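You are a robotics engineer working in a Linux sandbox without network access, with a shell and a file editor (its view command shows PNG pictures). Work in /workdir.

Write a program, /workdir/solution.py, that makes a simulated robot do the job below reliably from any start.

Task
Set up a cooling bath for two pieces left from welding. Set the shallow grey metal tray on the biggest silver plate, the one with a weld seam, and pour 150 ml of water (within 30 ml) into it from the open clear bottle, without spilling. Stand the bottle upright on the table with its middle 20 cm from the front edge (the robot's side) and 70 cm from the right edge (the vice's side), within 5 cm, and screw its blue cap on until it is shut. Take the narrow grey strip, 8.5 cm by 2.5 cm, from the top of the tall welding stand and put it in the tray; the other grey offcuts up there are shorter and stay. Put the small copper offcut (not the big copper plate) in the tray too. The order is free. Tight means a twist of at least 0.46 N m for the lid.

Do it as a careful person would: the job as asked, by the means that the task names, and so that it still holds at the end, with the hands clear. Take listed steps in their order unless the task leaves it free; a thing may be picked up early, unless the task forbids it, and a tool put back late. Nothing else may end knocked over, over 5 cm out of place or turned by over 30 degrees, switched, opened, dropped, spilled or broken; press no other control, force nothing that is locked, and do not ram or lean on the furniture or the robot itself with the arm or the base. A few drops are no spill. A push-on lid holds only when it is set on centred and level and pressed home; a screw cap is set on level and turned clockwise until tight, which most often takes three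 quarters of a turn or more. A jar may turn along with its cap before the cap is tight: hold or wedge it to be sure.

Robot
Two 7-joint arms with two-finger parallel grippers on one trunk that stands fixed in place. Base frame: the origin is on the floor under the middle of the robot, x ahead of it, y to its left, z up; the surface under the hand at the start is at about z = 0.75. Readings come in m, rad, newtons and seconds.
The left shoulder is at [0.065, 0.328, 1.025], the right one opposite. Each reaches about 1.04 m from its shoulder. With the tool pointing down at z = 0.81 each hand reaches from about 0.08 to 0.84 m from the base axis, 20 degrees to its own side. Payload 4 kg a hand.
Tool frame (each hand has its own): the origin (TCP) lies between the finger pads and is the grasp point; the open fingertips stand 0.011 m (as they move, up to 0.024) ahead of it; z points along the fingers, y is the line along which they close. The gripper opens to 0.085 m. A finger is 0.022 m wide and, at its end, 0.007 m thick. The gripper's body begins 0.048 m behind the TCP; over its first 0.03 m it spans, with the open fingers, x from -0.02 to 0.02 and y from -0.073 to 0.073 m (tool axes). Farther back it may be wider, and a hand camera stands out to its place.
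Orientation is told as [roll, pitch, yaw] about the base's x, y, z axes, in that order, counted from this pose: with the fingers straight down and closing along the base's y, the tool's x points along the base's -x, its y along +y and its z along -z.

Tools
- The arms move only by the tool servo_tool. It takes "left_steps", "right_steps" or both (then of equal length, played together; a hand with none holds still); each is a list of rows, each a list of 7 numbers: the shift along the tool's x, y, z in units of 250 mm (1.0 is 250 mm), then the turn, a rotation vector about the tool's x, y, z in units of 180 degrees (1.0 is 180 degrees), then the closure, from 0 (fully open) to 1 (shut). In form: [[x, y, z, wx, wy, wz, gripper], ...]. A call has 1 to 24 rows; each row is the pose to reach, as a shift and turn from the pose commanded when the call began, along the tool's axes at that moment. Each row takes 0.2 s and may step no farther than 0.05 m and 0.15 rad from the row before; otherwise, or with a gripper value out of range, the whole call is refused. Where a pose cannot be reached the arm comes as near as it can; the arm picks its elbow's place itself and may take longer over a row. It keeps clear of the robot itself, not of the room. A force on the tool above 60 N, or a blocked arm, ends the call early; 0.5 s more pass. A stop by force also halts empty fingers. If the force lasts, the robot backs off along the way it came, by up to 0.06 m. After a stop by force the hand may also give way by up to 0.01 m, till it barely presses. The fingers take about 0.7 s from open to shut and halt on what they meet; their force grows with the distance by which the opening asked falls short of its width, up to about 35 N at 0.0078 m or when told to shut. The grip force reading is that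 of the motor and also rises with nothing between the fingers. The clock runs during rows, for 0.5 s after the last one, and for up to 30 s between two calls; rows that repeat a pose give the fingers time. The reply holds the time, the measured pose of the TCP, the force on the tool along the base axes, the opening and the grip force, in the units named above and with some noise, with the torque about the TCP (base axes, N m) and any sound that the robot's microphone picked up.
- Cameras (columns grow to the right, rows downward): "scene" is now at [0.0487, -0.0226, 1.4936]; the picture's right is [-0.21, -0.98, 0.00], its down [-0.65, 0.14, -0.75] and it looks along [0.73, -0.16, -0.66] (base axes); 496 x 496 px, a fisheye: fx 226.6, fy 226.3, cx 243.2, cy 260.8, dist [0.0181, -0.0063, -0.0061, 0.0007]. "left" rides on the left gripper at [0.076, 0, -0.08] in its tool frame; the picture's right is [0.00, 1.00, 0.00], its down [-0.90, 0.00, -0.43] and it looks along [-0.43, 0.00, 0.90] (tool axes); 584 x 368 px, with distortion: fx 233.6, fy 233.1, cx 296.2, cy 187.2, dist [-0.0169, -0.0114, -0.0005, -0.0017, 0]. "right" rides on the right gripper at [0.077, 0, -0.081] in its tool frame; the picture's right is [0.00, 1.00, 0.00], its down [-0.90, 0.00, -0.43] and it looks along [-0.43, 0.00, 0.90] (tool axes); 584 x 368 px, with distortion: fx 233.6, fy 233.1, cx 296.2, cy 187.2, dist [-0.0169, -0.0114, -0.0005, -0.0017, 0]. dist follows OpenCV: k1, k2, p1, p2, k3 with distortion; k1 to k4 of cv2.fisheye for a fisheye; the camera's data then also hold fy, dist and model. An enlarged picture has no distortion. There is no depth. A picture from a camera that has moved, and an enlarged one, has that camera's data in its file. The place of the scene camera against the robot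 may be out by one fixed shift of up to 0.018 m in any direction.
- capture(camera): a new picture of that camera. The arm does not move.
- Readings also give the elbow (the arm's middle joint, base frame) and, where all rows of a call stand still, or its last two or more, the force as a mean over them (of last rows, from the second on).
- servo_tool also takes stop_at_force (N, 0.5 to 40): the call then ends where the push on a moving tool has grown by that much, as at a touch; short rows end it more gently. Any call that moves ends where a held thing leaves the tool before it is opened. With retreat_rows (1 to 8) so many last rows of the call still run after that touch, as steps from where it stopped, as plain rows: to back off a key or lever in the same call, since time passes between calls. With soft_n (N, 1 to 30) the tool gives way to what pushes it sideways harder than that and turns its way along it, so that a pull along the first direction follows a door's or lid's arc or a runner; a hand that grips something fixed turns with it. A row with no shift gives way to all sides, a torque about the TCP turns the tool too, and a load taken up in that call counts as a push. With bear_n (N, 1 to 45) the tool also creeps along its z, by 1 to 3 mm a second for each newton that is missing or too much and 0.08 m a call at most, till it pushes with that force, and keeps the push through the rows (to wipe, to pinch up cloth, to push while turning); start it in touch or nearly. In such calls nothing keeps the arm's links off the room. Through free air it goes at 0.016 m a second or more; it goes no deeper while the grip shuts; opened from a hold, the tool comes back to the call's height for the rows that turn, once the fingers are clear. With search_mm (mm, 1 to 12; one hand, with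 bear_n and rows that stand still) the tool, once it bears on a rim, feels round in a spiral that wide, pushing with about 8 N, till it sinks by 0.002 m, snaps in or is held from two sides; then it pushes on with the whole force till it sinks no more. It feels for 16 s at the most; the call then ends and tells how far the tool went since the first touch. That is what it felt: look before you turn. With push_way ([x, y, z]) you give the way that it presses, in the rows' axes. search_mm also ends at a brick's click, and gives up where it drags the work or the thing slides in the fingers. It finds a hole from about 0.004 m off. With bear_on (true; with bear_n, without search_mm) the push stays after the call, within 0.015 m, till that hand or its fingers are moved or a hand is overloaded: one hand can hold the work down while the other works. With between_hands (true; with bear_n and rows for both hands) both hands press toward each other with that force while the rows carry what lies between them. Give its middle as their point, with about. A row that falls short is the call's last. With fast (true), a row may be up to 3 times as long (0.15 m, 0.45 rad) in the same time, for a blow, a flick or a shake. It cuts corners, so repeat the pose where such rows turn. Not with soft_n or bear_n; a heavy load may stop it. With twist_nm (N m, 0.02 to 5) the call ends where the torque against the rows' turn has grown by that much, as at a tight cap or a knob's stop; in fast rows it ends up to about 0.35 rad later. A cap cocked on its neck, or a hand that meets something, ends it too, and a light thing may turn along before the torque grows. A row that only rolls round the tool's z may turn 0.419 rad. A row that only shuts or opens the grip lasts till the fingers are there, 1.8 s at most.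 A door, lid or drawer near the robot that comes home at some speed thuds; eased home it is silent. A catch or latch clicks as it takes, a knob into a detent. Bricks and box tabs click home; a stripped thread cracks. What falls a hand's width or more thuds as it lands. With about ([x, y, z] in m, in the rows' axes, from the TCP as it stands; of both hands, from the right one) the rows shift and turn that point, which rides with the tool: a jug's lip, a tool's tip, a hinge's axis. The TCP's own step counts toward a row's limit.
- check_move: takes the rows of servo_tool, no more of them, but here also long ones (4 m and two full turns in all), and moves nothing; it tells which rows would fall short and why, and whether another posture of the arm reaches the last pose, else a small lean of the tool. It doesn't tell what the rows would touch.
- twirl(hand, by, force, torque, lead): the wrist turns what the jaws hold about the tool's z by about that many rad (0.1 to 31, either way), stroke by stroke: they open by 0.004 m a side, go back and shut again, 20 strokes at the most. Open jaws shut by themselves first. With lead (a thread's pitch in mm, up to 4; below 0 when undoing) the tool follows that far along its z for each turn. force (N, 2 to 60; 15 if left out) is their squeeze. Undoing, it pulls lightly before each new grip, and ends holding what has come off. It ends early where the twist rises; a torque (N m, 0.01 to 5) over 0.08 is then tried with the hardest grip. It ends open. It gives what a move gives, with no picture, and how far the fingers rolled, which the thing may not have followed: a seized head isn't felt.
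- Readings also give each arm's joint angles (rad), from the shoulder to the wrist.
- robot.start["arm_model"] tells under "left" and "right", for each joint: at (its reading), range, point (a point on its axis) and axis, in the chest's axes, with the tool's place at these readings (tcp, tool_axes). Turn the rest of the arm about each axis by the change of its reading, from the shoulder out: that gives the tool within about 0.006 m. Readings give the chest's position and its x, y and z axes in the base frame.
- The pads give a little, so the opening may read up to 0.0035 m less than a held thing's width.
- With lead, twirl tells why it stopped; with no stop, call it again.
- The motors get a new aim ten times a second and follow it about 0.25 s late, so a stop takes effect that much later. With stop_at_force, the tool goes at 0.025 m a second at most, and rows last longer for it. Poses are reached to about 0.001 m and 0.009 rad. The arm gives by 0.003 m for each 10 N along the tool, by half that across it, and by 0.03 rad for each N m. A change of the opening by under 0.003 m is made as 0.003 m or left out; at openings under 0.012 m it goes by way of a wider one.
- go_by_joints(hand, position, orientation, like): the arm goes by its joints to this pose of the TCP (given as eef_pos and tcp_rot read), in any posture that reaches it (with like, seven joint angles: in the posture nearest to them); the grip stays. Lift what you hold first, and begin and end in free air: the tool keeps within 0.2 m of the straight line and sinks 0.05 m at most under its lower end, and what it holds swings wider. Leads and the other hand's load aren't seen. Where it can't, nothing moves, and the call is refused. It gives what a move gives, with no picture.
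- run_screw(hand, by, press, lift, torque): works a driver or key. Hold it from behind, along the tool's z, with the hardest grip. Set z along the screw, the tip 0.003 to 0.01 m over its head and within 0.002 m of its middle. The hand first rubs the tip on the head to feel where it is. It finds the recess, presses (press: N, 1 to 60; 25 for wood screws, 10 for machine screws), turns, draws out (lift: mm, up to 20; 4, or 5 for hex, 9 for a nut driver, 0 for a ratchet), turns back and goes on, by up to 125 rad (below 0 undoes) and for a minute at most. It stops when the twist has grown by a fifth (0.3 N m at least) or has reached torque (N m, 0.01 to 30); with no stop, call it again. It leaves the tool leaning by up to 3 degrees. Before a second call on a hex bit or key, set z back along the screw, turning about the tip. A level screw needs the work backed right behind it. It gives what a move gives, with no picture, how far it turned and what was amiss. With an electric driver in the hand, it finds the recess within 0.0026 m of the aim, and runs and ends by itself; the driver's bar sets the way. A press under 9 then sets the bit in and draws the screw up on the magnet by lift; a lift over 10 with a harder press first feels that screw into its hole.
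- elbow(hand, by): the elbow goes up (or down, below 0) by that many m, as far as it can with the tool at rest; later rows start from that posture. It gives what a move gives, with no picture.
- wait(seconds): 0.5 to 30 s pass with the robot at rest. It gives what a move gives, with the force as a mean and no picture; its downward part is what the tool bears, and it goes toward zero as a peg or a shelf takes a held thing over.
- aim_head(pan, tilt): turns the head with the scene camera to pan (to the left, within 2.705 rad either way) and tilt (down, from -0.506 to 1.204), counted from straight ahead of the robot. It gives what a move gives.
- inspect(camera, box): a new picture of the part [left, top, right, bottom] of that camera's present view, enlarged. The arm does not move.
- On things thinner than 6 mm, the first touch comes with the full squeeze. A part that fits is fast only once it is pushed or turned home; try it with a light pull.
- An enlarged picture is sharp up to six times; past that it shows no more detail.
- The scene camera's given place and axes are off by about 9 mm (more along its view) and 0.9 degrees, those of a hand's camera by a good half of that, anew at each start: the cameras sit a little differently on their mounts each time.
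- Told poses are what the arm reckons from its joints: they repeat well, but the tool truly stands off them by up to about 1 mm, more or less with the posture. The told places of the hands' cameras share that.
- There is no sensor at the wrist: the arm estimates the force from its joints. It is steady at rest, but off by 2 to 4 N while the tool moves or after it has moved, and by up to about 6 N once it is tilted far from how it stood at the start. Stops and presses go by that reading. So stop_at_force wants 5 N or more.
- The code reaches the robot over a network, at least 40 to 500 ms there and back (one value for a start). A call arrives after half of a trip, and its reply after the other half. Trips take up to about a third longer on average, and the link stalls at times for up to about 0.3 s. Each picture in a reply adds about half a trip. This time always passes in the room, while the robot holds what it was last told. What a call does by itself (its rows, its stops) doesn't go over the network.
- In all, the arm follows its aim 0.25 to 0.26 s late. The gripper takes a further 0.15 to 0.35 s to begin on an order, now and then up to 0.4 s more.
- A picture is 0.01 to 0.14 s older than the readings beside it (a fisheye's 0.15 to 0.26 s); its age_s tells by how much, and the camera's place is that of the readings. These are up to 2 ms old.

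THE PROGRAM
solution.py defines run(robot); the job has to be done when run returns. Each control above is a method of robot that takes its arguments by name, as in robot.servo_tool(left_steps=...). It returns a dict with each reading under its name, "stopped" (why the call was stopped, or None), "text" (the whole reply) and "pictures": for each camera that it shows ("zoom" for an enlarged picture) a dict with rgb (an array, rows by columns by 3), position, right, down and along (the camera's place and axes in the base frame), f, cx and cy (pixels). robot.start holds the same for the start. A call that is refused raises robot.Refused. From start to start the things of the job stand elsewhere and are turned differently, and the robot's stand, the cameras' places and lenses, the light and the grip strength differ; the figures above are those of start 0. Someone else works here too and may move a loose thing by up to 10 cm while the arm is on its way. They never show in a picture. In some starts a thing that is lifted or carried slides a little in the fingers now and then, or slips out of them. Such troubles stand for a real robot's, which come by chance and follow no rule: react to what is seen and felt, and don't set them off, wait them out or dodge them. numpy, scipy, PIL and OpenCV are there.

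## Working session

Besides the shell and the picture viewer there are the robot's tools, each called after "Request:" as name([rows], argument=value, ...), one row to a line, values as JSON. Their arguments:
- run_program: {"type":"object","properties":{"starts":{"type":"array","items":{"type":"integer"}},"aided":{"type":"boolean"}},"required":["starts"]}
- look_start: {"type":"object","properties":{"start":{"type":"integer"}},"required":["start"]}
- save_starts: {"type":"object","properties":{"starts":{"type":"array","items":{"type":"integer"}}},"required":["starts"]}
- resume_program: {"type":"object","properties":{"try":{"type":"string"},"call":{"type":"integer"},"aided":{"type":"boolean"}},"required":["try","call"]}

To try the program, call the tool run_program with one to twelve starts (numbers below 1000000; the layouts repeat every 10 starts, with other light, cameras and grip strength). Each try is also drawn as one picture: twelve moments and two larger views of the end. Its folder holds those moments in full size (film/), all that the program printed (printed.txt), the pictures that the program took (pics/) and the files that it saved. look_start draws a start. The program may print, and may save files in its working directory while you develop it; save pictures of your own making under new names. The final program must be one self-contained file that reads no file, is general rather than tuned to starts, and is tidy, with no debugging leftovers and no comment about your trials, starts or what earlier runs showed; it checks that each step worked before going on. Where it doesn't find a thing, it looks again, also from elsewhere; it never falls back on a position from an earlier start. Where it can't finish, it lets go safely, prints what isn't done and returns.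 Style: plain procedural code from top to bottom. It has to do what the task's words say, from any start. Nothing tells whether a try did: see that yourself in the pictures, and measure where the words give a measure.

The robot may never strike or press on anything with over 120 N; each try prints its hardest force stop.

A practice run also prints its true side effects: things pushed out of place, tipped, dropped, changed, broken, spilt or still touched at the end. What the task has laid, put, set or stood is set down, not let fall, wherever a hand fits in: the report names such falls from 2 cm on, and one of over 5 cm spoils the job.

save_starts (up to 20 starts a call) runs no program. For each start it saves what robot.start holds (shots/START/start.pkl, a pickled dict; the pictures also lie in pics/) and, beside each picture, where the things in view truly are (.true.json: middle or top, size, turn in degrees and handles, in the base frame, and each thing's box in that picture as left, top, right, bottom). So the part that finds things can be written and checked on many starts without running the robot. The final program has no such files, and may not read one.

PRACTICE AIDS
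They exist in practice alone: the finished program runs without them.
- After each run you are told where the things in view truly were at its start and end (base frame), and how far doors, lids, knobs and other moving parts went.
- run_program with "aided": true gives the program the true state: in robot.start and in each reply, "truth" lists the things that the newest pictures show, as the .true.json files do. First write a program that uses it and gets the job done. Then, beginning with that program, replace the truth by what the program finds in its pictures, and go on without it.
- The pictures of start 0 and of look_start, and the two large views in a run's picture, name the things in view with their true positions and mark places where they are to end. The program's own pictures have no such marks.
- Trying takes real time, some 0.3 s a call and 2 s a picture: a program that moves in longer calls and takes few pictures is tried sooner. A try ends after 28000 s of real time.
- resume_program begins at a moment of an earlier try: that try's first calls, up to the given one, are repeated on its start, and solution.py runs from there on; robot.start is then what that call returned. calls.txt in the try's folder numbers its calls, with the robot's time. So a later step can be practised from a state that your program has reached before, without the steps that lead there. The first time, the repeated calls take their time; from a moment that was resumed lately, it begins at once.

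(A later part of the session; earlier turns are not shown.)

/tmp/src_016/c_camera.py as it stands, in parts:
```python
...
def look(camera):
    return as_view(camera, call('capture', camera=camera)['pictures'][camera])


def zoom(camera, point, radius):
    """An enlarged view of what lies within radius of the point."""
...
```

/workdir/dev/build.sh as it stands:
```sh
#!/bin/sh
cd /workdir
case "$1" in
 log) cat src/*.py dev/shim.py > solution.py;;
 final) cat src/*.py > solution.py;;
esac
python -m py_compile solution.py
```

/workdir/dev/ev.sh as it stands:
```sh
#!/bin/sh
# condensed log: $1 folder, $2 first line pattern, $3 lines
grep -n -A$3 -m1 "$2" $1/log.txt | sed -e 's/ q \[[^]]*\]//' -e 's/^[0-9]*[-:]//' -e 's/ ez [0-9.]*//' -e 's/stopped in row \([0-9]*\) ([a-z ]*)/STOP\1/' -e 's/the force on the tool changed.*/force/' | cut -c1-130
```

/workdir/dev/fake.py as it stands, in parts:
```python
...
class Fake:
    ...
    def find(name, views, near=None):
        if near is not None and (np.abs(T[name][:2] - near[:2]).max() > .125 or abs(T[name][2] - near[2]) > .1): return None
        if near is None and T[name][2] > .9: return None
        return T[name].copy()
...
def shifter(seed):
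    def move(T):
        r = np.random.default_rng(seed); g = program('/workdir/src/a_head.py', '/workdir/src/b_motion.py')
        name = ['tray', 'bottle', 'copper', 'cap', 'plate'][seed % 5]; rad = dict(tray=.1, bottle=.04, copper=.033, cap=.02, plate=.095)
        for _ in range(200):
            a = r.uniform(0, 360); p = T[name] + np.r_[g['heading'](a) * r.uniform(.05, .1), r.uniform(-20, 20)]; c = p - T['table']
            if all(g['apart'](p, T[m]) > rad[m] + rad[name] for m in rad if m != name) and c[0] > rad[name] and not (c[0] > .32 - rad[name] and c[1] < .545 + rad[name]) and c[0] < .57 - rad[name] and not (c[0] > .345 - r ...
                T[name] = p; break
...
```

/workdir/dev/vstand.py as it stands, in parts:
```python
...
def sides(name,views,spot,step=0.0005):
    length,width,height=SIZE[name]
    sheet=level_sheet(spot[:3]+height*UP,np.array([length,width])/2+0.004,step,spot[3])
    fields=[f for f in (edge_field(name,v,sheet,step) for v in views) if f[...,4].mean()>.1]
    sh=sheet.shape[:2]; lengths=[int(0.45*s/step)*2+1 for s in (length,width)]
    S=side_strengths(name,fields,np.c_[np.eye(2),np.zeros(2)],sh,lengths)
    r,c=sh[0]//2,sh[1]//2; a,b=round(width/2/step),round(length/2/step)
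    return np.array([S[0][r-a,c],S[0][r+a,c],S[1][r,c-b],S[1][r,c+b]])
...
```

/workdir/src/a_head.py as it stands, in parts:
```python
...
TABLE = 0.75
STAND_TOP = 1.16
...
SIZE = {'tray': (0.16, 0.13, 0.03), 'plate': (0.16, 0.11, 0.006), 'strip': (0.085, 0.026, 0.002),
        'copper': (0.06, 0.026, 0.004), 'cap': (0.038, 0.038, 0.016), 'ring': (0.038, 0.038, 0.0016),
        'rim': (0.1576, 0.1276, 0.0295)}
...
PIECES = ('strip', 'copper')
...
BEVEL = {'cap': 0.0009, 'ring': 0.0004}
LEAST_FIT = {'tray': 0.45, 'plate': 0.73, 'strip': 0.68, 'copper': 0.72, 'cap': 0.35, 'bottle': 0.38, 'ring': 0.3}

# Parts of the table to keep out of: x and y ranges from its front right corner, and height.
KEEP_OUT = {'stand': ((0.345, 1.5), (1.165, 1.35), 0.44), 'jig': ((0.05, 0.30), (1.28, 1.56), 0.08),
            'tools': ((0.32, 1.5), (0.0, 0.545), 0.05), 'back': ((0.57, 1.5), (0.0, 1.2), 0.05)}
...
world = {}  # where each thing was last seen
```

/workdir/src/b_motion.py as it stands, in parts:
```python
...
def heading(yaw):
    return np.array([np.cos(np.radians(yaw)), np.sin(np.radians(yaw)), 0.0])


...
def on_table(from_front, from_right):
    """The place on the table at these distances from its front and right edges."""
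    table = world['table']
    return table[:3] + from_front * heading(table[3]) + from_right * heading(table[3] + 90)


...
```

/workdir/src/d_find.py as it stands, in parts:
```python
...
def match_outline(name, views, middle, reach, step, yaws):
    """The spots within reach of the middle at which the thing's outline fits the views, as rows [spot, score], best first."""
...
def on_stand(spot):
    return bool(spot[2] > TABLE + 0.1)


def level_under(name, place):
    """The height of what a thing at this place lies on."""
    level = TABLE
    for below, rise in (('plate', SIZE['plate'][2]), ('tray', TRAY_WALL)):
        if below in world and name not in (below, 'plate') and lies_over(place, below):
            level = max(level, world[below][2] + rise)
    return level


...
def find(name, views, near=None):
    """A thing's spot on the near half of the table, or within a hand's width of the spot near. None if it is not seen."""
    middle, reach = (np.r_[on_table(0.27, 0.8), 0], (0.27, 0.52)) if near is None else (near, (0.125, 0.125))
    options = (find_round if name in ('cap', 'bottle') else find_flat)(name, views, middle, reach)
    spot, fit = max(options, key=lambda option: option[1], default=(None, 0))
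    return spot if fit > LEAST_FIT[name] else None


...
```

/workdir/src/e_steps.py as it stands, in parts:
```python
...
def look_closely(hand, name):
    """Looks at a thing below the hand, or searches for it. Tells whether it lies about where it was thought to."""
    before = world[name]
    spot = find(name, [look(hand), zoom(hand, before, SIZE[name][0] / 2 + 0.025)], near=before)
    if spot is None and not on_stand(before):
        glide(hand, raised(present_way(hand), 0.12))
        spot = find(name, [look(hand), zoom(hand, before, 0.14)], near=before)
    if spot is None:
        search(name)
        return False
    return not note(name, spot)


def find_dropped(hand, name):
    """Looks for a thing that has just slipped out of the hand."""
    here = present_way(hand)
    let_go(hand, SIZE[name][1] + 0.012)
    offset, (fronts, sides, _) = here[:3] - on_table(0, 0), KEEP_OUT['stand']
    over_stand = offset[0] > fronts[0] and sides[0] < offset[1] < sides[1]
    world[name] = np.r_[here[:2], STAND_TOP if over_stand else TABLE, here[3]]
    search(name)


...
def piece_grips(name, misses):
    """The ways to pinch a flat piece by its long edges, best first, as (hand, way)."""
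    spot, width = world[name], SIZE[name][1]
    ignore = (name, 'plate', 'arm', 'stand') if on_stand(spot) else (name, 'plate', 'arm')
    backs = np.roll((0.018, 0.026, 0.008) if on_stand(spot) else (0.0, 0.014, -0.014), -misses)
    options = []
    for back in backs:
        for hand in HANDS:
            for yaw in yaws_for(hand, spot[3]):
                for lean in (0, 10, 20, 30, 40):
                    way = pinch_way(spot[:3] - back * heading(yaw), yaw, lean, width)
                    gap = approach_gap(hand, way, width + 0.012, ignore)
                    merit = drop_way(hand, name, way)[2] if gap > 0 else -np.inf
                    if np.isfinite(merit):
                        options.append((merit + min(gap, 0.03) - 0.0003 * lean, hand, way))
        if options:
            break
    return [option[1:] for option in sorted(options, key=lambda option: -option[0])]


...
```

```bash
cd /workdir && python - <<'E'
s=open('src/a_head.py').read()
s=s.replace("""LEAST_FIT = {'tray': 0.45, 'plate': 0.73, 'strip': 0.68, 'copper': 0.72, 'cap': 0.35, 'bottle': 0.38, 'ring': 0.3}
""","""LEAST_FIT = {'tray': 0.45, 'plate': 0.73, 'strip': 0.68, 'copper': 0.72, 'cap': 0.35, 'bottle': 0.38, 'ring': 0.3,
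             'on the stand': 0.64, 'seen again': 0.55}
""")
open('src/a_head.py','w').write(s)

s=open('src/d_find.py').read()
s=s.replace('''def level_under(name, place):''','''def over_stand(place):
    offset, (fronts, sides, _) = place[:3] - on_table(0, 0), KEEP_OUT['stand']
    yaw = world['table'][3]
    return bool(offset @ heading(yaw) > fronts[0] + 0.012 and sides[0] < offset @ heading(yaw + 90) < sides[1])


def level_under(name, place):''')
s=s.replace('''    options = []
    for _ in range(10):
        if len(rows) == 0''','''    if on_stand(middle):
        rows = rows[[over_stand(row) for row in rows]]
    options = []
    for _ in range(10):
        if len(rows) == 0''')
s=s.replace('''    return spot if fit > LEAST_FIT[name] else None
''','''    return spot if fit > LEAST_FIT['on the stand' if on_stand(middle) else name] else None


def find_again(name, views, spot):
    """A piece's spot if its outline shows, however faintly, just where it was last seen. Otherwise None."""
    best = match_outline(name, views, spot, (0.0045, 0.0045), 0.0005, spot[3] + np.linspace(-4, 4, 9))[0]
    return best[:4] if best[4] > LEAST_FIT['seen again'] else None
''')
open('src/d_find.py','w').write(s)

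s=open('src/e_steps.py').read()
s=s.replace('''    spot = find(name, [look(hand), zoom(hand, before, SIZE[name][0] / 2 + 0.025)], near=before)
    if spot is None and not on_stand(before):
''','''    views = [look(hand), zoom(hand, before, SIZE[name][0] / 2 + 0.025)]
    spot = find(name, views, near=before)
    if spot is None and name in PIECES:
        spot = find_again(name, views, before)
    if spot is None and not on_stand(before):
''')
s=s.replace('''    offset, (fronts, sides, _) = here[:3] - on_table(0, 0), KEEP_OUT['stand']
    over_stand = offset[0] > fronts[0] and sides[0] < offset[1] < sides[1]
    world[name] = np.r_[here[:2], STAND_TOP if over_stand else TABLE, here[3]]
''','''    world[name] = np.r_[here[:2], STAND_TOP if over_stand(here) else TABLE, here[3]]
''')
open('src/e_steps.py','w').write(s)
E
export OMP_NUM_THREADS=1; python dev/replay.py strip '020*' 2>&1 | cut -c1-330; cat dev/fake.py | head -80
```

```text
020_start10 #5s/ll 0.78(0.58) e0.6 #8s/ll 0.76(0.48) e1.2 #11s/ll 0.91(0.54) e0.2
020_start11 #5s/ll 0.79(0.55) e1.4 #8s/ll 0.77(0.51) e1.7 #11s/ll 0.90(0.63) e0.8
020_start12 #5s/ll 0.78(0.55) e1.4 #8s/ll 0.78(0.47) e1.7 #11s/ll 0.93(0.67) e0.6
020_start13 #5s/ll 0.79(0.60) e0.8 #8s/ll 0.74(0.53) e1.3 #9s/ll 0.71(0.58) e1.5 #12s/ll 0.68(0.54) e1.5 #13s/ll 0.71(0.57) e1.9 #16s/ll 0.66(0.54) e1.4 #17s/ll 0.72(0.59) e2.0 #20s/ll 0.63(0.48) e0.5 #21s/ll 0.72(0.59) e2.0 #24s/ll 0.64(0.53) e1.5 #25s/ll 0.71(0.59) e1.4 #28s/ll 0.63(0.53) e1.0 #29s/ll 0.72(0.57) e2.0 #32s/ll 0
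020_start14 #5s/ll 0.75(0.59) e1.5 #8s/ll 0.75(0.50) e1.7 #11s/ll 0.85(0.59) e0.7
020_start15 #5s/ll 0.78(0.59) e1.7 #8s/ll 0.75(0.49) e3.1 #11s/ll 0.89(0.63) e1.8
020_start16 #5s/ll 0.78(0.58) e1.5 #8s/ll 0.77(0.50) e2.0 #11s/ll 0.92(0.64) e2.1
020_start17 #5s/ll 0.77(0.59) e2.3 #8s/ll 0.77(0.55) e2.7 #11s/ll 0.88(0.68) e3.6
020_start18 #5s/ll 0.78(0.58) e1.5 #8s/ll 0.77(0.46) e1.9 #11s/ll 0.88(0.68) e1.0
020_start19 #5s/ll 0.78(0.56) e1.3 #8s/ll 0.75(0.49) e1.3 #9s/ll 0.77(0.59) e0.7 #12s/ll 0.78(0.46) e1.3 #15s/ll 0.85(0.69) e0.7
"""Kinematic stand-in for the robot: tests planning and control flow with true places."""
import sys, json, pickle, time, traceback, numpy as np
sys.path.insert(0, '/workdir/dev')
from scipy.spatial.transform import Rotation as Rot
from lg import program
NAMES = {'sample tray': 'tray', 'welded sample plate': 'plate', 'water bottle': 'bottle', 'run-off strip': 'strip', 'copper offcut': 'copper', 'lid': 'cap', 'welding table': 'table'}
def layout(n):
    T = {}
    for c in ('scene', 'left', 'right'):
        for t in json.load(open('/workdir/shots/%d/pics/000_%s.true.json' % (n, c)))['things']:
            if t['name'] in NAMES:
                T[NAMES[t['name']]] = np.array([*t['centre'][:2], t['centre'][2] - t['size'][2] / 2, t['yaw'] + (90 if t['size'][1] > t['size'][0] else 0)], float)
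    T['table'] = np.array([T['table'][0] - 1.493 / 2, T['table'][1] - 1.547 / 2, .75, 0])
    T.setdefault('cap', T['table'] + [.22, .58, 0, 0]); T.setdefault('strip', T['table'] + [.422, 1.197, .41, 0])
    return T
class Fake:
    class Refused(Exception): pass
    def __init__(s, g, n, T, verbose):
        s.g, s.T, s.v = g, T, verbose; s.start = pickle.load(open('/workdir/shots/%d/start.pkl' % n, 'rb')); s.t = 0; s.n = 0
        s.P = {h: np.array(s.start[h + '_eef_pos']) for h in g['HANDS']}
        s.R = {h: Rot.from_euler('xyz', s.start[h + '_tcp_rot']).as_matrix() @ g['FINGERS_DOWN'] for h in g['HANDS']}
        s.w = {h: .085 for h in g['HANDS']}; s.held = {h: None for h in g['HANDS']}; s.notes = []; s.level = s.full = .079 + .003 * n; s.events = {}; s.rows = {}
    def reply(s, stopped=None):
        r = {'stopped': stopped, 'text': '', 'clock': s.t, 'pictures': {}}; s.n += 1
        for h in s.P:
            r[h + '_eef_pos'] = s.P[h].copy(); r[h + '_tcp_rot'] = Rot.from_matrix(s.R[h] @ s.g['FINGERS_DOWN']).as_euler('xyz'); r[h + '_grip_width'] = s.w[h]
            r[h + '_force'] = [0, 0, 0]; r[h + '_joint angles'] = [0] * 7
            a = s.R[h]; way = np.r_[s.P[h], np.degrees(np.arctan2(a[0, 1], -a[1, 1])), np.degrees(np.arctan2(a[2, 0], -a[2, 2]))]
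            r[h + '_elbow'] = s.g['arm_joints'](h, way[None])[0][0]
        return r
    def floor(s, p, skip=()):
        z = 1.16 if p[2] > 1.15 and p[0] > s.T['table'][0] + .35 and 1.17 < p[1] - s.T['table'][1] < 1.345 else .75
        for n, top in (('plate', .006), ('tray', .003)):
            if n in skip: continue
            o = p[:3] - s.T[n][:3]; L, W, _ = s.g['SIZE'][n]
            if abs(o @ s.g['heading'](s.T[n][3])) < L / 2 and abs(o @ s.g['heading'](s.T[n][3] + 90)) < W / 2: z = max(z, s.T[n][2] + top)
        return z
    def yaw(s, h): return np.degrees(np.arctan2(s.R[h][0, 1], -s.R[h][1, 1]))
    def ride(s, h):
        for n, (o, y) in (s.held[h] or {}).items():
            s.T[n] = np.r_[s.P[h] + s.R[h] @ o, s.yaw(h) + y]
    def servo_tool(s, left_steps=None, right_steps=None, stop_at_force=None, **k):
        for h, rows in (('left', left_steps), ('right', right_steps)):
            if rows is None: continue
            assert 1 <= len(rows) <= 24
            P0, R0 = s.P[h].copy(), s.R[h].copy(); s.t += .7
            for r in rows:
                P, R = P0 + R0 @ np.array(r[:3]) * .25, R0 @ Rot.from_rotvec(np.array(r[3:6]) * np.pi).as_matrix()
                assert np.linalg.norm(P - s.P[h]) <= .05 and Rot.from_matrix(R.T @ s.R[h]).magnitude() <= .15, 'row too long'
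                s.P[h], s.R[h] = P, R; s.t += .2; s.ride(h); s.grip(h, .085 * (1 - r[6]))
                if s.held[h]:
                    n = next(iter(s.held[h])); s.rows[n] = s.rows.get(n, 0) + 1
                    if n == 'bottle':
                        tilt = np.degrees(np.arccos(np.clip((R @ s.axis)[2], -1, 1))); kept = .058 + (90 - tilt) * .0054
                        if kept < s.level:
                            s.level = kept; lip = s.T['bottle'][:3] + R @ s.axis * .218
                            if s.g['apart'](lip, s.T['tray']) > .045: s.notes.append('spill')
                    if s.events.get(n) == s.rows[n]:
                        if n == 'bottle':
                            turn = Rot.from_rotvec([0, .07, 0]).as_matrix(); o, y = s.held[h][n]; s.held[h][n] = (turn @ (o - .021 * s.axis), y); s.axis = turn @ s.axis; s.ride(h)
                        else:
                            z = s.T[n][2]; fall = z - s.floor(s.T[n][:3] + [0, 0, .02], (n,))
                            if fall > .05 and n in ('strip', 'copper') and s.g['apart'](s.T[n], s.T['tray']) < .07: s.notes.append('high fall')
                            for m in s.held[h]: s.T[m][2] -= fall
                            s.held[h] = None; s.w[h] = 0; return s.reply('the held thing left the tool')
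                tip = P + R[:, 2] * s.g['tip_reach'](s.w[h]) - .011 * abs(R[2, 0]) * np.array([0, 0, 1])
                sink = s.floor(tip + [0, 0, .02], ('tray',) if 'tray' in (s.held[h] or {}) else ()) - tip[2]
                if s.held[h]:
                    n = next(iter(s.held[h]))
                    if abs(R[2, 1]) < .1:
                        f = s.floor(s.T[n][:3] + [0, 0, .02], (n,))
                        if n == 'cap' and s.g['apart'](s.T['cap'], s.T['bottle']) < .01: f = .75 + .209
                        sink = max(sink, f - s.T[n][2])
                if sink > 1e-4:
                    s.P[h] = s.P[h] + [0, 0, sink]; s.ride(h)
                    if not stop_at_force and sink > .001 and 'bear_n' not in k: s.notes.append('crash %s' % np.round(P, 3))
                    return s.reply('force')
        return s.reply()
    def grip(s, h, w):
        if s.held[h] and w > s.w[h] + .002:
```

```bash
cd /workdir && export OMP_NUM_THREADS=1; sed -n 80,200p dev/fake.py; time python dev/fake.py 2>&1 | tail -15; sh dev/build.sh log
```

```text
        if s.held[h] and w > s.w[h] + .002:
            for n in s.held[h]:
                if n != 'cap' and abs(s.T[n][2] - s.floor(s.T[n][:3] + [0, 0, .01], (n, 'tray') if n in ('tray', 'bottle') else ())) > .008: s.notes.append('dropped ' + n)
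            s.held[h] = None
        if s.held[h]: return
        if w < s.w[h]:
            for n, width, near, dz in (('strip', .026, .035, .02), ('copper', .026, .02, .02), ('cap', .0373, .01, .025), ('tray', .003, .085, .034), ('bottle', .078, .01, .095), ('bottle', .078, .01, .123)):
                if w < width <= s.w[h] and s.g['apart'](s.P[h], s.T[n]) < near + .012 * (n in ('strip', 'copper')) and abs(s.P[h][2] - s.T[n][2] - dz) < .012:
                    names = [n] + [m for m in ('strip', 'copper') if n == 'tray' and s.g['apart'](s.T[m], s.T['tray']) < .06] + ['cap'] * bool(n == 'bottle' and s.T['cap'][2] > .9)
                    s.held[h] = {m: (s.R[h].T @ (s.T[m][:3] - s.P[h]), s.T[m][3] - s.yaw(h)) for m in names}; w = width
                    if n == 'bottle': s.axis = s.R[h][2].copy()
                    break
        s.w[h] = w
    def go_by_joints(s, hand, position, orientation, like=None):
        s.P[hand] = np.array(position); s.R[hand] = Rot.from_euler('xyz', orientation).as_matrix() @ s.g['FINGERS_DOWN']; s.t += 9; return s.reply()
    def capture(s, camera):
        return {'pictures': {camera: s.start['pictures'][camera]}}
    def inspect(s, camera, box):
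        p = dict(s.start['pictures'][camera]); p.pop('dist'); return {'pictures': {'zoom': p}}
    def twirl(s, **k):
        s.held['left']['cap'] = (s.R['left'].T @ (s.T['cap'][:3] - s.P['left']), 0); s.held['right'] = None; s.w['right'] = .055; s.t += 30; r = s.reply('the twist at the wrist rose to the torque asked for'); r['fingers rolled'] = 3.9; return r
    def wait(s, seconds): s.t += seconds; return s.reply()
    def aim_head(s, **k): return s.reply()
    def elbow(s, **k): return s.reply()
def trial(n, move=None, verbose=False, events={}, late=None):
    g = program(); T = layout(n)
    if move and not late: move(T)
    robot = Fake(g, n, T, verbose); said = []; robot.events = events
    def find(name, views, near=None):
        if near is not None and (np.abs(T[name][:2] - near[:2]).max() > .125 or abs(T[name][2] - near[2]) > .1): return None
        if near is None and T[name][2] > .9: return None
        return T[name].copy()
    g.update(calibrate=lambda v: (0, 0), table_corner=lambda *a: T['table'].copy(), find=find,
             fit_round=lambda n, v, near, *a: (T['bottle'][:3] + (robot.R['left'] @ robot.axis if a else g['UP']) * .2012, .6),
             water_line=lambda v, f, a, levels: .2 + .5 * np.exp(-((levels - robot.level) / .001) ** 2), print=lambda *a: said.append(' '.join(map(str, a))))
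    steps = []
    for name in ('make_room', 'set_tray_down', 'lay_in_tray', 'search', 'stand_bottle', 'let_go_safely', 'look_closely'):
        def wrapper(*a, f=g[name], name=name, **k):
            if name == 'look_closely':
                if late and a[1] == late and not said.count(''): said.append(''); move(T)
                return f(*a, **k)
            steps.append(name[:8] + ''.join(' ' + x[0] for x in a if isinstance(x, str)))
            if name == 'let_go_safely':
                tb = traceback.extract_tb(sys.exc_info()[2]); steps.append(repr(sys.exc_info()[1]) + ' ' + '>'.join('%s:%d' % (f.name, f.lineno) for f in tb[1:] if f.name != 'wrapper'))
            return f(*a, **k)
        g[name] = wrapper
    t = time.time(); g['run'](robot)
    ap = g['apart']; goal = T['table'] + [.2, .7, 0, 0]; ml = (robot.full - robot.level) * 4657
    ok = ap(T['tray'], T['plate']) < .02 and ap(T['strip'], T['tray']) < .06 and ap(T['copper'], T['tray']) < .06 and ap(T['bottle'], goal) < .04 and ap(T['cap'], T['bottle']) < .005 and abs(ml - 150) < 20
    return ok and not robot.notes and not any(said), '%d calls %d s cpu %.0f ml %.0f off %.3f %s %s %s' % (robot.n, robot.t, time.time() - t, ml, ap(T['bottle'], goal), ','.join(steps)[:900], robot.notes[:3], [x for x in said if x])
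def shifter(seed):
    def move(T):
        r = np.random.default_rng(seed); g = program('/workdir/src/a_head.py', '/workdir/src/b_motion.py')
        name = ['tray', 'bottle', 'copper', 'cap', 'plate'][seed % 5]; rad = dict(tray=.1, bottle=.04, copper=.033, cap=.02, plate=.095)
        for _ in range(200):
            a = r.uniform(0, 360); p = T[name] + np.r_[g['heading'](a) * r.uniform(.05, .1), r.uniform(-20, 20)]; c = p - T['table']
            if all(g['apart'](p, T[m]) > rad[m] + rad[name] for m in rad if m != name) and c[0] > rad[name] and not (c[0] > .32 - rad[name] and c[1] < .545 + rad[name]) and c[0] < .57 - rad[name] and not (c[0] > .345 - rad[name] and c[1] > 1.165 - rad[name]) and c[1] < 1.28 - rad[name]:
                T[name] = p; break
    return move
KINDS = ['tray', 'bottle', 'copper', 'cap', 'plate']
def job(a):
    mode, n, seed = a
    if mode == 'plain': ok, text = trial(n)
    elif mode == 'shift': ok, text = trial(n, shifter(seed), late='cap' if seed % 5 == 3 else None); text = KINDS[seed % 5] + ' ' + text
    else:
        name = ['tray', 'bottle', 'copper', 'cap', 'strip'][seed % 5]; row = int(np.random.default_rng(seed).integers(4, dict(bottle=250, strip=70).get(name, 35)))
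        ok, text = trial(n, events={name: row}); text = '%s@%d %s' % (name, row, text)
    return a, ok, text
if __name__ == '__main__':
    from multiprocessing import Pool
    jobs = [('plain', n, None) for n in range(10)] if len(sys.argv) < 2 else [(sys.argv[1], s // 5 % 10, s) for s in (range(int(sys.argv[2]), int(sys.argv[3])) if len(sys.argv) == 4 else eval(sys.argv[2]))]
    bad = 0
    with Pool(2) as p:
        for a, ok, text in p.imap(job, jobs):
            bad += not ok
            if not ok or len(jobs) <= 10 or 'let_go' in text: print(a, ok, text, flush=True)
    print('bad', bad, 'of', len(jobs))
('plain', 0, None) True 136 calls 365 s cpu 2 ml 142 off 0.000 search s,lay_in_t l s,lay_in_t l c,set_tray r,stand_bo [] []
('plain', 1, None) True 134 calls 364 s cpu 2 ml 141 off 0.000 search s,lay_in_t l s,lay_in_t l c,set_tray r,stand_bo [] []
('plain', 2, None) True 136 calls 374 s cpu 3 ml 142 off 0.000 search s,lay_in_t l s,lay_in_t l c,set_tray r,stand_bo [] []
('plain', 3, None) True 134 calls 362 s cpu 4 ml 141 off 0.000 search s,lay_in_t l s,lay_in_t l c,set_tray r,stand_bo [] []
('plain', 4, None) True 136 calls 368 s cpu 2 ml 142 off 0.000 search s,lay_in_t l s,lay_in_t r c,set_tray r,stand_bo [] []
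('plain', 5, None) True 133 calls 364 s cpu 3 ml 141 off 0.000 search s,lay_in_t l s,lay_in_t l c,set_tray r,stand_bo [] []
('plain', 6, None) True 136 calls 368 s cpu 4 ml 142 off 0.000 search s,lay_in_t l s,lay_in_t l c,set_tray r,stand_bo [] []
('plain', 7, None) True 135 calls 369 s cpu 2 ml 141 off 0.000 search s,lay_in_t l s,lay_in_t l c,set_tray r,stand_bo [] []
('plain', 8, None) True 134 calls 365 s cpu 2 ml 142 off 0.000 search s,lay_in_t l s,lay_in_t r c,set_tray r,stand_bo [] []
('plain', 9, None) True 134 calls 369 s cpu 4 ml 141 off 0.000 search s,lay_in_t l s,lay_in_t l c,set_tray r,stand_bo [] []
bad 0 of 10
real	0m16.178s
user	0m29.399s
sys	0m0.295s
```

Request:
run_program(starts=[13], aided=true)

```text
start 13: the program ran to its end; ended at 736 s after 416 calls; force stops 0; side effects: none; picture: runs/021_start13/film.png
truly, at the start (base frame, m): sample tray middle [0.284, 0.214, 0.765], turned -165.0 degrees; welded sample plate middle [0.649, -0.229, 0.753], turned 155.0 degrees; water bottle middle [0.408, -0.153, 0.859], turned 16.0 degrees; welding table middle [0.947, -0.176, 0.375], turned -90.0 degrees; run-off strip middle [0.622, 0.247, 1.161], turned -90.0 degrees; copper offcut middle [0.428, 0.072, 0.752], turned 59.0 degrees; stainless shim middle [0.617, 0.325, 1.161], turned -76.0 degrees; air valve middle [0.44, 0.391, 0.814], turned to 0.0 degrees (shut 0.0, open 90.0); steel offcut middle [0.715, 0.257, 1.162], turned -86.0 degrees; jig lever middle [0.33, 0.501, 0.819], turned to 0.0 degrees (shut 0.0, open 90.0); lid middle [0.42, -0.37, 0.758], turned -90.0 degrees; steel offcut middle [0.775, 0.264, 1.161], turned -88.0 degrees; scouring pad middle [0.56, -0.44, 0.761]
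truly, at the end (base frame, m): sample tray middle [0.65, -0.229, 0.771], turned 154.0 degrees; welded sample plate middle [0.649, -0.229, 0.753], turned 155.0 degrees; water bottle middle [0.398, -0.246, 0.859], turned 9.0 degrees; welding table middle [0.947, -0.176, 0.375], turned -90.0 degrees; run-off strip middle [0.418, 0.17, 0.751], turned 84.0 degrees; stainless shim middle [0.617, 0.325, 1.161], turned -76.0 degrees; lid middle [0.398, -0.246, 0.963], turned 50.0 degrees; air valve middle [0.44, 0.391, 0.814], turned to 0.0 degrees (shut 0.0, open 90.0); jig lever middle [0.33, 0.501, 0.819], turned to 0.0 degrees (shut 0.0, open 90.0); steel offcut middle [0.715, 0.257, 1.162], turned -86.0 degrees; scouring pad middle [0.56, -0.44, 0.761]; marker pen middle [0.54, -0.62, 0.759], turned -75.0 degrees; steel block middle [0.66, -0.44, 0.775], turned -85.0 degrees; steel offcut middle [0.775, 0.264, 1.161], turned -88.0 degrees
truly, parts that move: air valve turns from 0 (shut) to 90 (open) degrees: 0 at the start, 0 to 0 on the way, 0 at the end; jig lever turns from 0 (shut) to 90 (open) degrees: 0 at the start, 0 to 0 on the way, 0 at the end; vice screw handle turns from 0 (shut) to 2448 (open) degrees: 0 at the start, 0 to 0 on the way, 0 at the end; vice jaw slides from 0 (shut) to 34 (open) mm: 0 at the start, 0 to 0 on the way, 0 at the end
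TROUBLE RuntimeError: it could not be gripped
TROUBLE RuntimeError: there is no room for the hand
TROUBLE RuntimeError: there is no room for the hand
```

```bash
cd /workdir && sh dev/ev.sh runs/021_start13 ">> lay_in_tray" 130
```

```text
>> lay_in_tray ['left', 'strip']
   truth 108.9 strip [0.622, 0.247, 1.21] -89.0 0
42 108.9 servo l 8 [0.6047, 0.2472, 1.2364] [ 0.3 20. ] w 0.0261 Fz 0.3  
   find#9 bottle [('s', 19)] [0.4069, -0.1525, 0.75, 0.0] err mm [-1.1  0.5  0. ] yaw 0.0 cpu 0.0
   truth 111.2 strip [0.421, 0.159, 0.757] 75.0 7
44 111.2 servo l 24 [0.5308, 0.2488, 1.236] [ 0.3 20.1] w 0.0 Fz 0.2 STOP6: the held thing left the tool; the commanded p ['heard:
<< lay_in_tray False
>> find_dropped ['left', 'strip']
   truth 112.7 strip [0.415, 0.147, 0.751] 84.0 0
45 112.7 servo l 1 [0.5308, 0.2486, 1.2362] [ 0.3 20.1] w 0.0378 Fz 0.3  
>> search ['strip']
46 115.0 servo l 7 [0.3591, 0.4008, 1.14] [0.  0.2] w 0.0378 Fz 1.3  
>> search_table ['strip']
49 118.6 servo r 8 [0.4505, -0.2213, 1.0601] [ 9.7 20.1] w 0.085 Fz -0.4  
   find#10 strip [('s', 20), ('s', 21), ('r', 22), ('r', 23)] [0.4145, 0.1471, 0.75, 174.0] err mm [-0.5  0.1  0. ] yaw 0.0 cpu 1.
52 123.2 servo r 8 [0.3815, -0.4985, 1.1004] [0.1 0.1] w 0.085 Fz 1.0  
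   find#11 bottle [('s', 24)] [0.4069, -0.1525, 0.75, 0.0] err mm [-1.1  0.5  0. ] yaw 0.0 cpu 0.0
   find#12 tray [('s', 25)] [0.2817, 0.218, 0.75, 15.0] err mm [-2.3  4.   0. ] yaw 0.0 cpu 0.2
55 125.0 servo l 1 [0.3596, 0.4006, 1.14] [-0.1  0.2] w 0.0378 Fz 1.7  
56 128.3 servo l 12 [0.3938, 0.1485, 0.8489] [-5.9 -0.4] w 0.0378 Fz 1.7  
   find#13 strip [('l', 26), ('l', 27)] [0.4155, 0.1471, 0.75, 174.0] err mm [0.5 0.1 0. ] yaw 0.0 cpu 0.8
59 130.8 servo l 2 [0.4159, 0.1481, 0.8087] [-6.  0.] w 0.0378 Fz 1.0  
60 132.7 servo l 6 [0.4158, 0.1465, 0.7803] [-6.   0.1] w 0.0378 Fz 1.0  
>> touch_down ['left']
61 134.7 servo l 11 [0.4151, 0.1469, 0.7734] [-6.   0.1] w 0.0378 Fz 1.8 STOP7: force
<< touch_down -0.001
62 135.6 servo l 1 [0.4153, 0.1468, 0.7735] [-6.  0.] w 0.0378 Fz 1.1  
63 137.1 servo l 1 [0.4161, 0.1458, 0.7763] [-6.   0.1] w 0.0 Fz 8.2  
   truth 139.0 strip [0.415, 0.138, 0.751] 84.0 0
64 139.0 servo l 1 [0.4161, 0.146, 0.7763] [-5.9  0. ] w 0.0378 Fz 1.8  
65 140.7 servo l 5 [0.3954, 0.1492, 0.8489] [-6.   0.2] w 0.0378 Fz 1.7  
   find#14 bottle [('s', 28)] [0.4069, -0.1523, 0.75, 0.0] err mm [-1.1  0.7  0. ] yaw 0.0 cpu 0.1
   find#15 tray [('s', 29)] [0.2817, 0.218, 0.75, 15.0] err mm [-2.3  4.   0. ] yaw 0.0 cpu 0.3
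68 142.8 servo l 1 [0.3957, 0.149, 0.8489] [-6.   0.1] w 0.0378 Fz 1.4  
69 143.7 servo l 1 [0.3819, 0.151, 0.8499] [-6.   0.2] w 0.0378 Fz 1.9  
   find#16 strip [('l', 30), ('l', 31)] [0.4142, 0.1377, 0.75, 174.0] err mm [-0.8 -0.3  0. ] yaw 0.0 cpu 1.0
72 146.5 servo l 2 [0.3998, 0.1394, 0.8088] [-6.  -0.2] w 0.0378 Fz 2.1  
73 148.4 servo l 6 [0.4007, 0.1394, 0.7789] [-6.  -0.3] w 0.0378 Fz 1.5  
>> touch_down ['left']
74 150.3 servo l 10 [0.4002, 0.1389, 0.7734] [-6.   0.2] w 0.0378 Fz 2.4 STOP6: force
<< touch_down -0.001
75 151.2 servo l 1 [0.4, 0.139, 0.7734] [-6.   0.2] w 0.0378 Fz 1.7  
   truth 152.7 strip [0.414, 0.136, 0.751] 84.0 0
76 152.7 servo l 1 [0.4009, 0.1385, 0.7761] [-5.9  0.3] w 0.0 Fz 7.0  
   truth 154.4 strip [0.414, 0.138, 0.751] 83.0 0
77 154.4 servo l 1 [0.4006, 0.1386, 0.7762] [-5.9  0.2] w 0.0378 Fz 0.6  
78 156.1 servo l 5 [0.38, 0.142, 0.8494] [-5.9  0.3] w 0.0378 Fz 1.2  
   find#17 bottle [('s', 32)] [0.4069, -0.1523, 0.75, 0.0] err mm [-1.1  0.7  0. ] yaw 0.0 cpu 0.1
   find#18 tray [('s', 33)] [0.2817, 0.218, 0.75, 15.0] err mm [-2.3  4.   0. ] yaw 0.0 cpu 0.3
81 158.0 servo l 1 [0.3803, 0.1418, 0.8489] [-6.   0.2] w 0.0378 Fz 1.0  
82 158.9 servo l 1 [0.4083, 0.1379, 0.8492] [-6.  -0.3] w 0.0378 Fz 1.7  
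   find#19 strip [('l', 34), ('l', 35)] [0.4142, 0.1377, 0.75, 173.0] err mm [ 0.2 -0.3  0. ] yaw 0.0 cpu 1.0
85 161.7 servo l 2 [0.4281, 0.1357, 0.8091] [-7.   0.1] w 0.0378 Fz 2.1  
86 163.6 servo l 6 [0.4282, 0.136, 0.7805] [-7.   0.1] w 0.0378 Fz 1.4  
>> touch_down ['left']
87 165.7 servo l 11 [0.4283, 0.1361, 0.7733] [-7.   0.1] w 0.0378 Fz 2.7 STOP7: force
<< touch_down -0.0011
88 166.5 servo l 1 [0.4283, 0.1361, 0.7733] [-7.   0.1] w 0.0378 Fz 0.9  
89 168.0 servo l 1 [0.4289, 0.1361, 0.7762] [-7.   0.3] w 0.0 Fz 6.9  
   truth 169.7 strip [0.415, 0.146, 0.751] 84.0 0
90 169.7 servo l 1 [0.4286, 0.1361, 0.7763] [-7.   0.1] w 0.0378 Fz 1.1  
91 171.4 servo l 5 [0.4082, 0.1392, 0.849] [-7.   0.2] w 0.0378 Fz 1.2  
   find#20 bottle [('s', 36)] [0.4069, -0.1523, 0.75, 0.0] err mm [-1.1  0.7  0. ] yaw 0.0 cpu 0.1
   find#21 tray [('s', 37)] [0.2817, 0.218, 0.75, 15.0] err mm [-2.3  4.   0. ] yaw 0.0 cpu 0.4
94 175.7 servo l 12 [0.3621, 0.4001, 1.1402] [-0.1 -0.1] w 0.0378 Fz 1.8  
95 178.0 servo r 1 [0.3812, -0.4994, 1.1006] [0.1 0.1] w 0.0378 Fz 0.1  
96 182.9 servo r 21 [0.3997, 0.1403, 0.8515] [-6.9 10. ] w 0.0378 Fz 0.6  
   find#22 strip [('r', 38), ('r', 39)] [0.4144, 0.1463, 0.75, 173.0] err mm [-0.6  0.3  0. ] yaw -1.0 cpu 1.1
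99 185.9 servo r 2 [0.4144, 0.1456, 0.8088] [-6.8  0.1] w 0.0378 Fz 1.5  
100 187.8 servo r 6 [0.415, 0.1469, 0.7791] [-7.3 -0.3] w 0.0378 Fz 0.1  
>> touch_down ['right']
101 190.0 servo r 10 [0.4147, 0.1459, 0.7728] [-7.3  0. ] w 0.0378 Fz 0.5 STOP7: force
<< touch_down -0.0016
102 190.9 servo r 1 [0.4147, 0.1459, 0.7728] [-7.3  0. ] w 0.0378 Fz 0.4  
   truth 192.6 strip [0.416, 0.149, 0.751] 84.0 0
103 192.6 servo r 1 [0.415, 0.1465, 0.7756] [-7.3  0.1] w 0.0 Fz 2.8  
   truth 194.0 strip [0.412, 0.13, 0.751] 84.0 0
104 194.0 servo r 1 [0.414, 0.1467, 0.7746] [-6.8  0.1] w 0.0378 Fz 2.4  
105 195.7 servo r 5 [0.3942, 0.1484, 0.8483] [-6.8  0.1] w 0.0378 Fz 1.1  
   find#23 bottle [('s', 40)] [0.4069, -0.1523, 0.75, 0.0] err mm [-1.1  0.7  0. ] yaw 0.0 cpu 0.1
   find#24 tray [('s', 41)] [0.2817, 0.218, 0.75, 15.0] err mm [-2.3  4.   0. ] yaw 0.0 cpu 0.4
108 202.0 servo r 22 [0.3776, -0.4992, 1.102] [-0.6  0. ] w 0.0378 Fz 0.6  
109 202.9 servo l 1 [0.3619, 0.3995, 1.1399] [-0.2 -0.2] w 0.0378 Fz 2.7  
110 206.8 servo l 12 [0.3817, 0.1519, 0.8491] [-7.  0.] w 0.0378 Fz 1.5  
   find#25 strip [('l', 42), ('l', 43)] [0.4116, 0.13, 0.75, 174.0] err mm [-0.4 -0.   0. ] yaw 0.0 cpu 1.2
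   find#26 bottle [('s', 44)] [0.4069, -0.1525, 0.75, 0.0] err mm [-1.1  0.5  0. ] yaw 0.0 cpu 0.1
   find#27 tray [('s', 45)] [0.2817, 0.218, 0.75, 15.0] err mm [-2.3  4.   0. ] yaw 0.0 cpu 0.4
115 211.3 servo l 1 [0.3805, 0.1505, 0.8491] [-7.  0.] w 0.0378 Fz 1.5  
116 212.2 servo l 1 [0.378, 0.1337, 0.8494] [-6.   0.1] w 0.0378 Fz 1.6  
   find#28 strip [('l', 46), ('l', 47)] [0.4116, 0.13, 0.75, 174.0] err mm [-0.4 -0.   0. ] yaw 0.0 cpu 1.1
119 215.3 servo l 2 [0.3975, 0.1317, 0.81] [-6.  -0.2] w 0.0378 Fz 0.8  
120 217.4 servo l 7 [0.3981, 0.1311, 0.7789] [-6.  -0.2] w 0.0378 Fz 0.9  
>> touch_down ['left']
121 219.2 servo l 10 [0.3978, 0.132, 0.7733] [-6.  0.] w 0.0378 Fz 1.8 STOP6: force
<< touch_down -0.0011
122 220.1 servo l 1 [0.398, 0.132, 0.7733] [-5.9  0.1] w 0.0378 Fz 1.7  
   truth 221.4 strip [0.412, 0.128, 0.751] 84.0 0
123 221.4 servo l 1 [0.3987, 0.1315, 0.7763] [-5.9  0.2] w 0.0 Fz 7.3  
   truth 223.3 strip [0.413, 0.138, 0.751] 83.0 0
124 223.3 servo l 1 [0.3986, 0.1312, 0.7764] [-6.  0.] w 0.0378 Fz 1.3  
125 225.0 servo l 5 [0.3778, 0.1336, 0.8491] [-6.   0.1] w 0.0378 Fz -0.1  
   find#29 bottle [('s', 48)] [0.4069, -0.1523, 0.75, 0.0] err mm [-1.1  0.7  0. ] yaw 0.0 cpu 0.0
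   find#30 tray [('s', 49)] [0.2817, 0.218, 0.75, 15.0] err mm [-2.3  4.   0. ] yaw 0.0 cpu 0.3
128 229.4 servo l 12 [0.3592, 0.4005, 1.1393] [-0.1  0.1] w 0.0378 Fz 1.4  
129 230.2 servo r 1 [0.3776, -0.4986, 1.1022] [-0.1  0. ] w 0.0378 Fz -0.6  
130 235.7 servo r 24 [0.4094, 0.1005, 1.0457] [166.1   9.5] w 0.0378 Fz 1.4  
131 237.7 servo r 6 [0.411, 0.1303, 0.8524] [174.    9.9] w 0.0378 Fz 1.2  
   find#31 strip [('r', 50), ('r', 51)] [0.4125, 0.1404, 0.75, 173.0] err mm [-0.5  2.4  0. ] yaw 0.0 cpu 1.1
134 240.7 servo r 2 [0.3983, 0.142, 0.8097] [173.    0.2] w 0.0378 Fz -0.1  
135 242.9 servo r 7 [0.399, 0.1419, 0.7783] [173.   -0.2] w 0.0378 Fz -1.4  
>> touch_down ['right']
136 244.9 servo r 10 [0.3992, 0.1422, 0.7729] [172.9  -0.2] w 0.0378 Fz 1.0 STOP6: force
<< touch_down -0.0015
137 245.8 servo r 1 [0.3992, 0.1423, 0.7729] [172.9  -0.2] w 0.0378 Fz 0.4  
   truth 247.4 strip [0.414, 0.144, 0.751] 83.0 0
138 247.4 servo r 1 [0.3993, 0.1426, 0.7756] [1.73e+02 1.00e-01] w 0.0 Fz 4.8  
   truth 249.3 strip [0.414, 0.146, 0.751] 83.0 0
139 249.3 servo r 1 [0.3993, 0.1424, 0.7757] [173.    0.2] w 0.0378 Fz -0.4  
140 251.0 servo r 5 [0.4194, 0.1394, 0.8487] [173.    0.2] w 0.0378 Fz 0.2  
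   find#32 bottle [('s', 52)] [0.4069, -0.1525, 0.75, 0.0] err mm [-1.1  0.5  0. ] yaw 0.0 cpu 0.0
   find#33 tray [('s', 53)] [0.2817, 0.218, 0.75, 15.0] err mm [-2.3  4.   0. ] yaw 0.0 cpu 0.3
143 252.9 servo r 1 [0.4183, 0.1397, 0.8483] [1.73e+02 1.00e-01] w 0.0378 Fz 0.3  
144 258.4 servo r 24 [0.4009, 0.1422, 0.8504] [6.7 9.5] w 0.0378 Fz 0.3  
145 259.5 servo r 2 [0.3994, 0.1428, 0.8515] [-7.2 10. ] w 0.0378 Fz -1.0  
   find#34 strip [('r', 54), ('r', 55)] [0.4128, 0.1459, 0.75, 173.0] err mm [-1.2 -0.1  0. ] yaw 0.0 cpu 0.9
148 262.2 servo r 2 [0.413, 0.145, 0.8091] [-6.6 -0. ] w 0.0378 Fz -0.4  
149 264.1 servo r 6 [0.413, 0.1463, 0.7787] [-7.1  0. ] w 0.0378 Fz 0.2  
>> touch_down ['right']
150 266.1 servo r 10 [0.4131, 0.1457, 0.7728] [-7.1 -0.1] w 0.0378 Fz 2.0 STOP7: force
<< touch_down -0.0016
151 267.3 servo r 1 [0.4127, 0.146, 0.773] [-7.1  0. ] w 0.0378 Fz 0.6  
```

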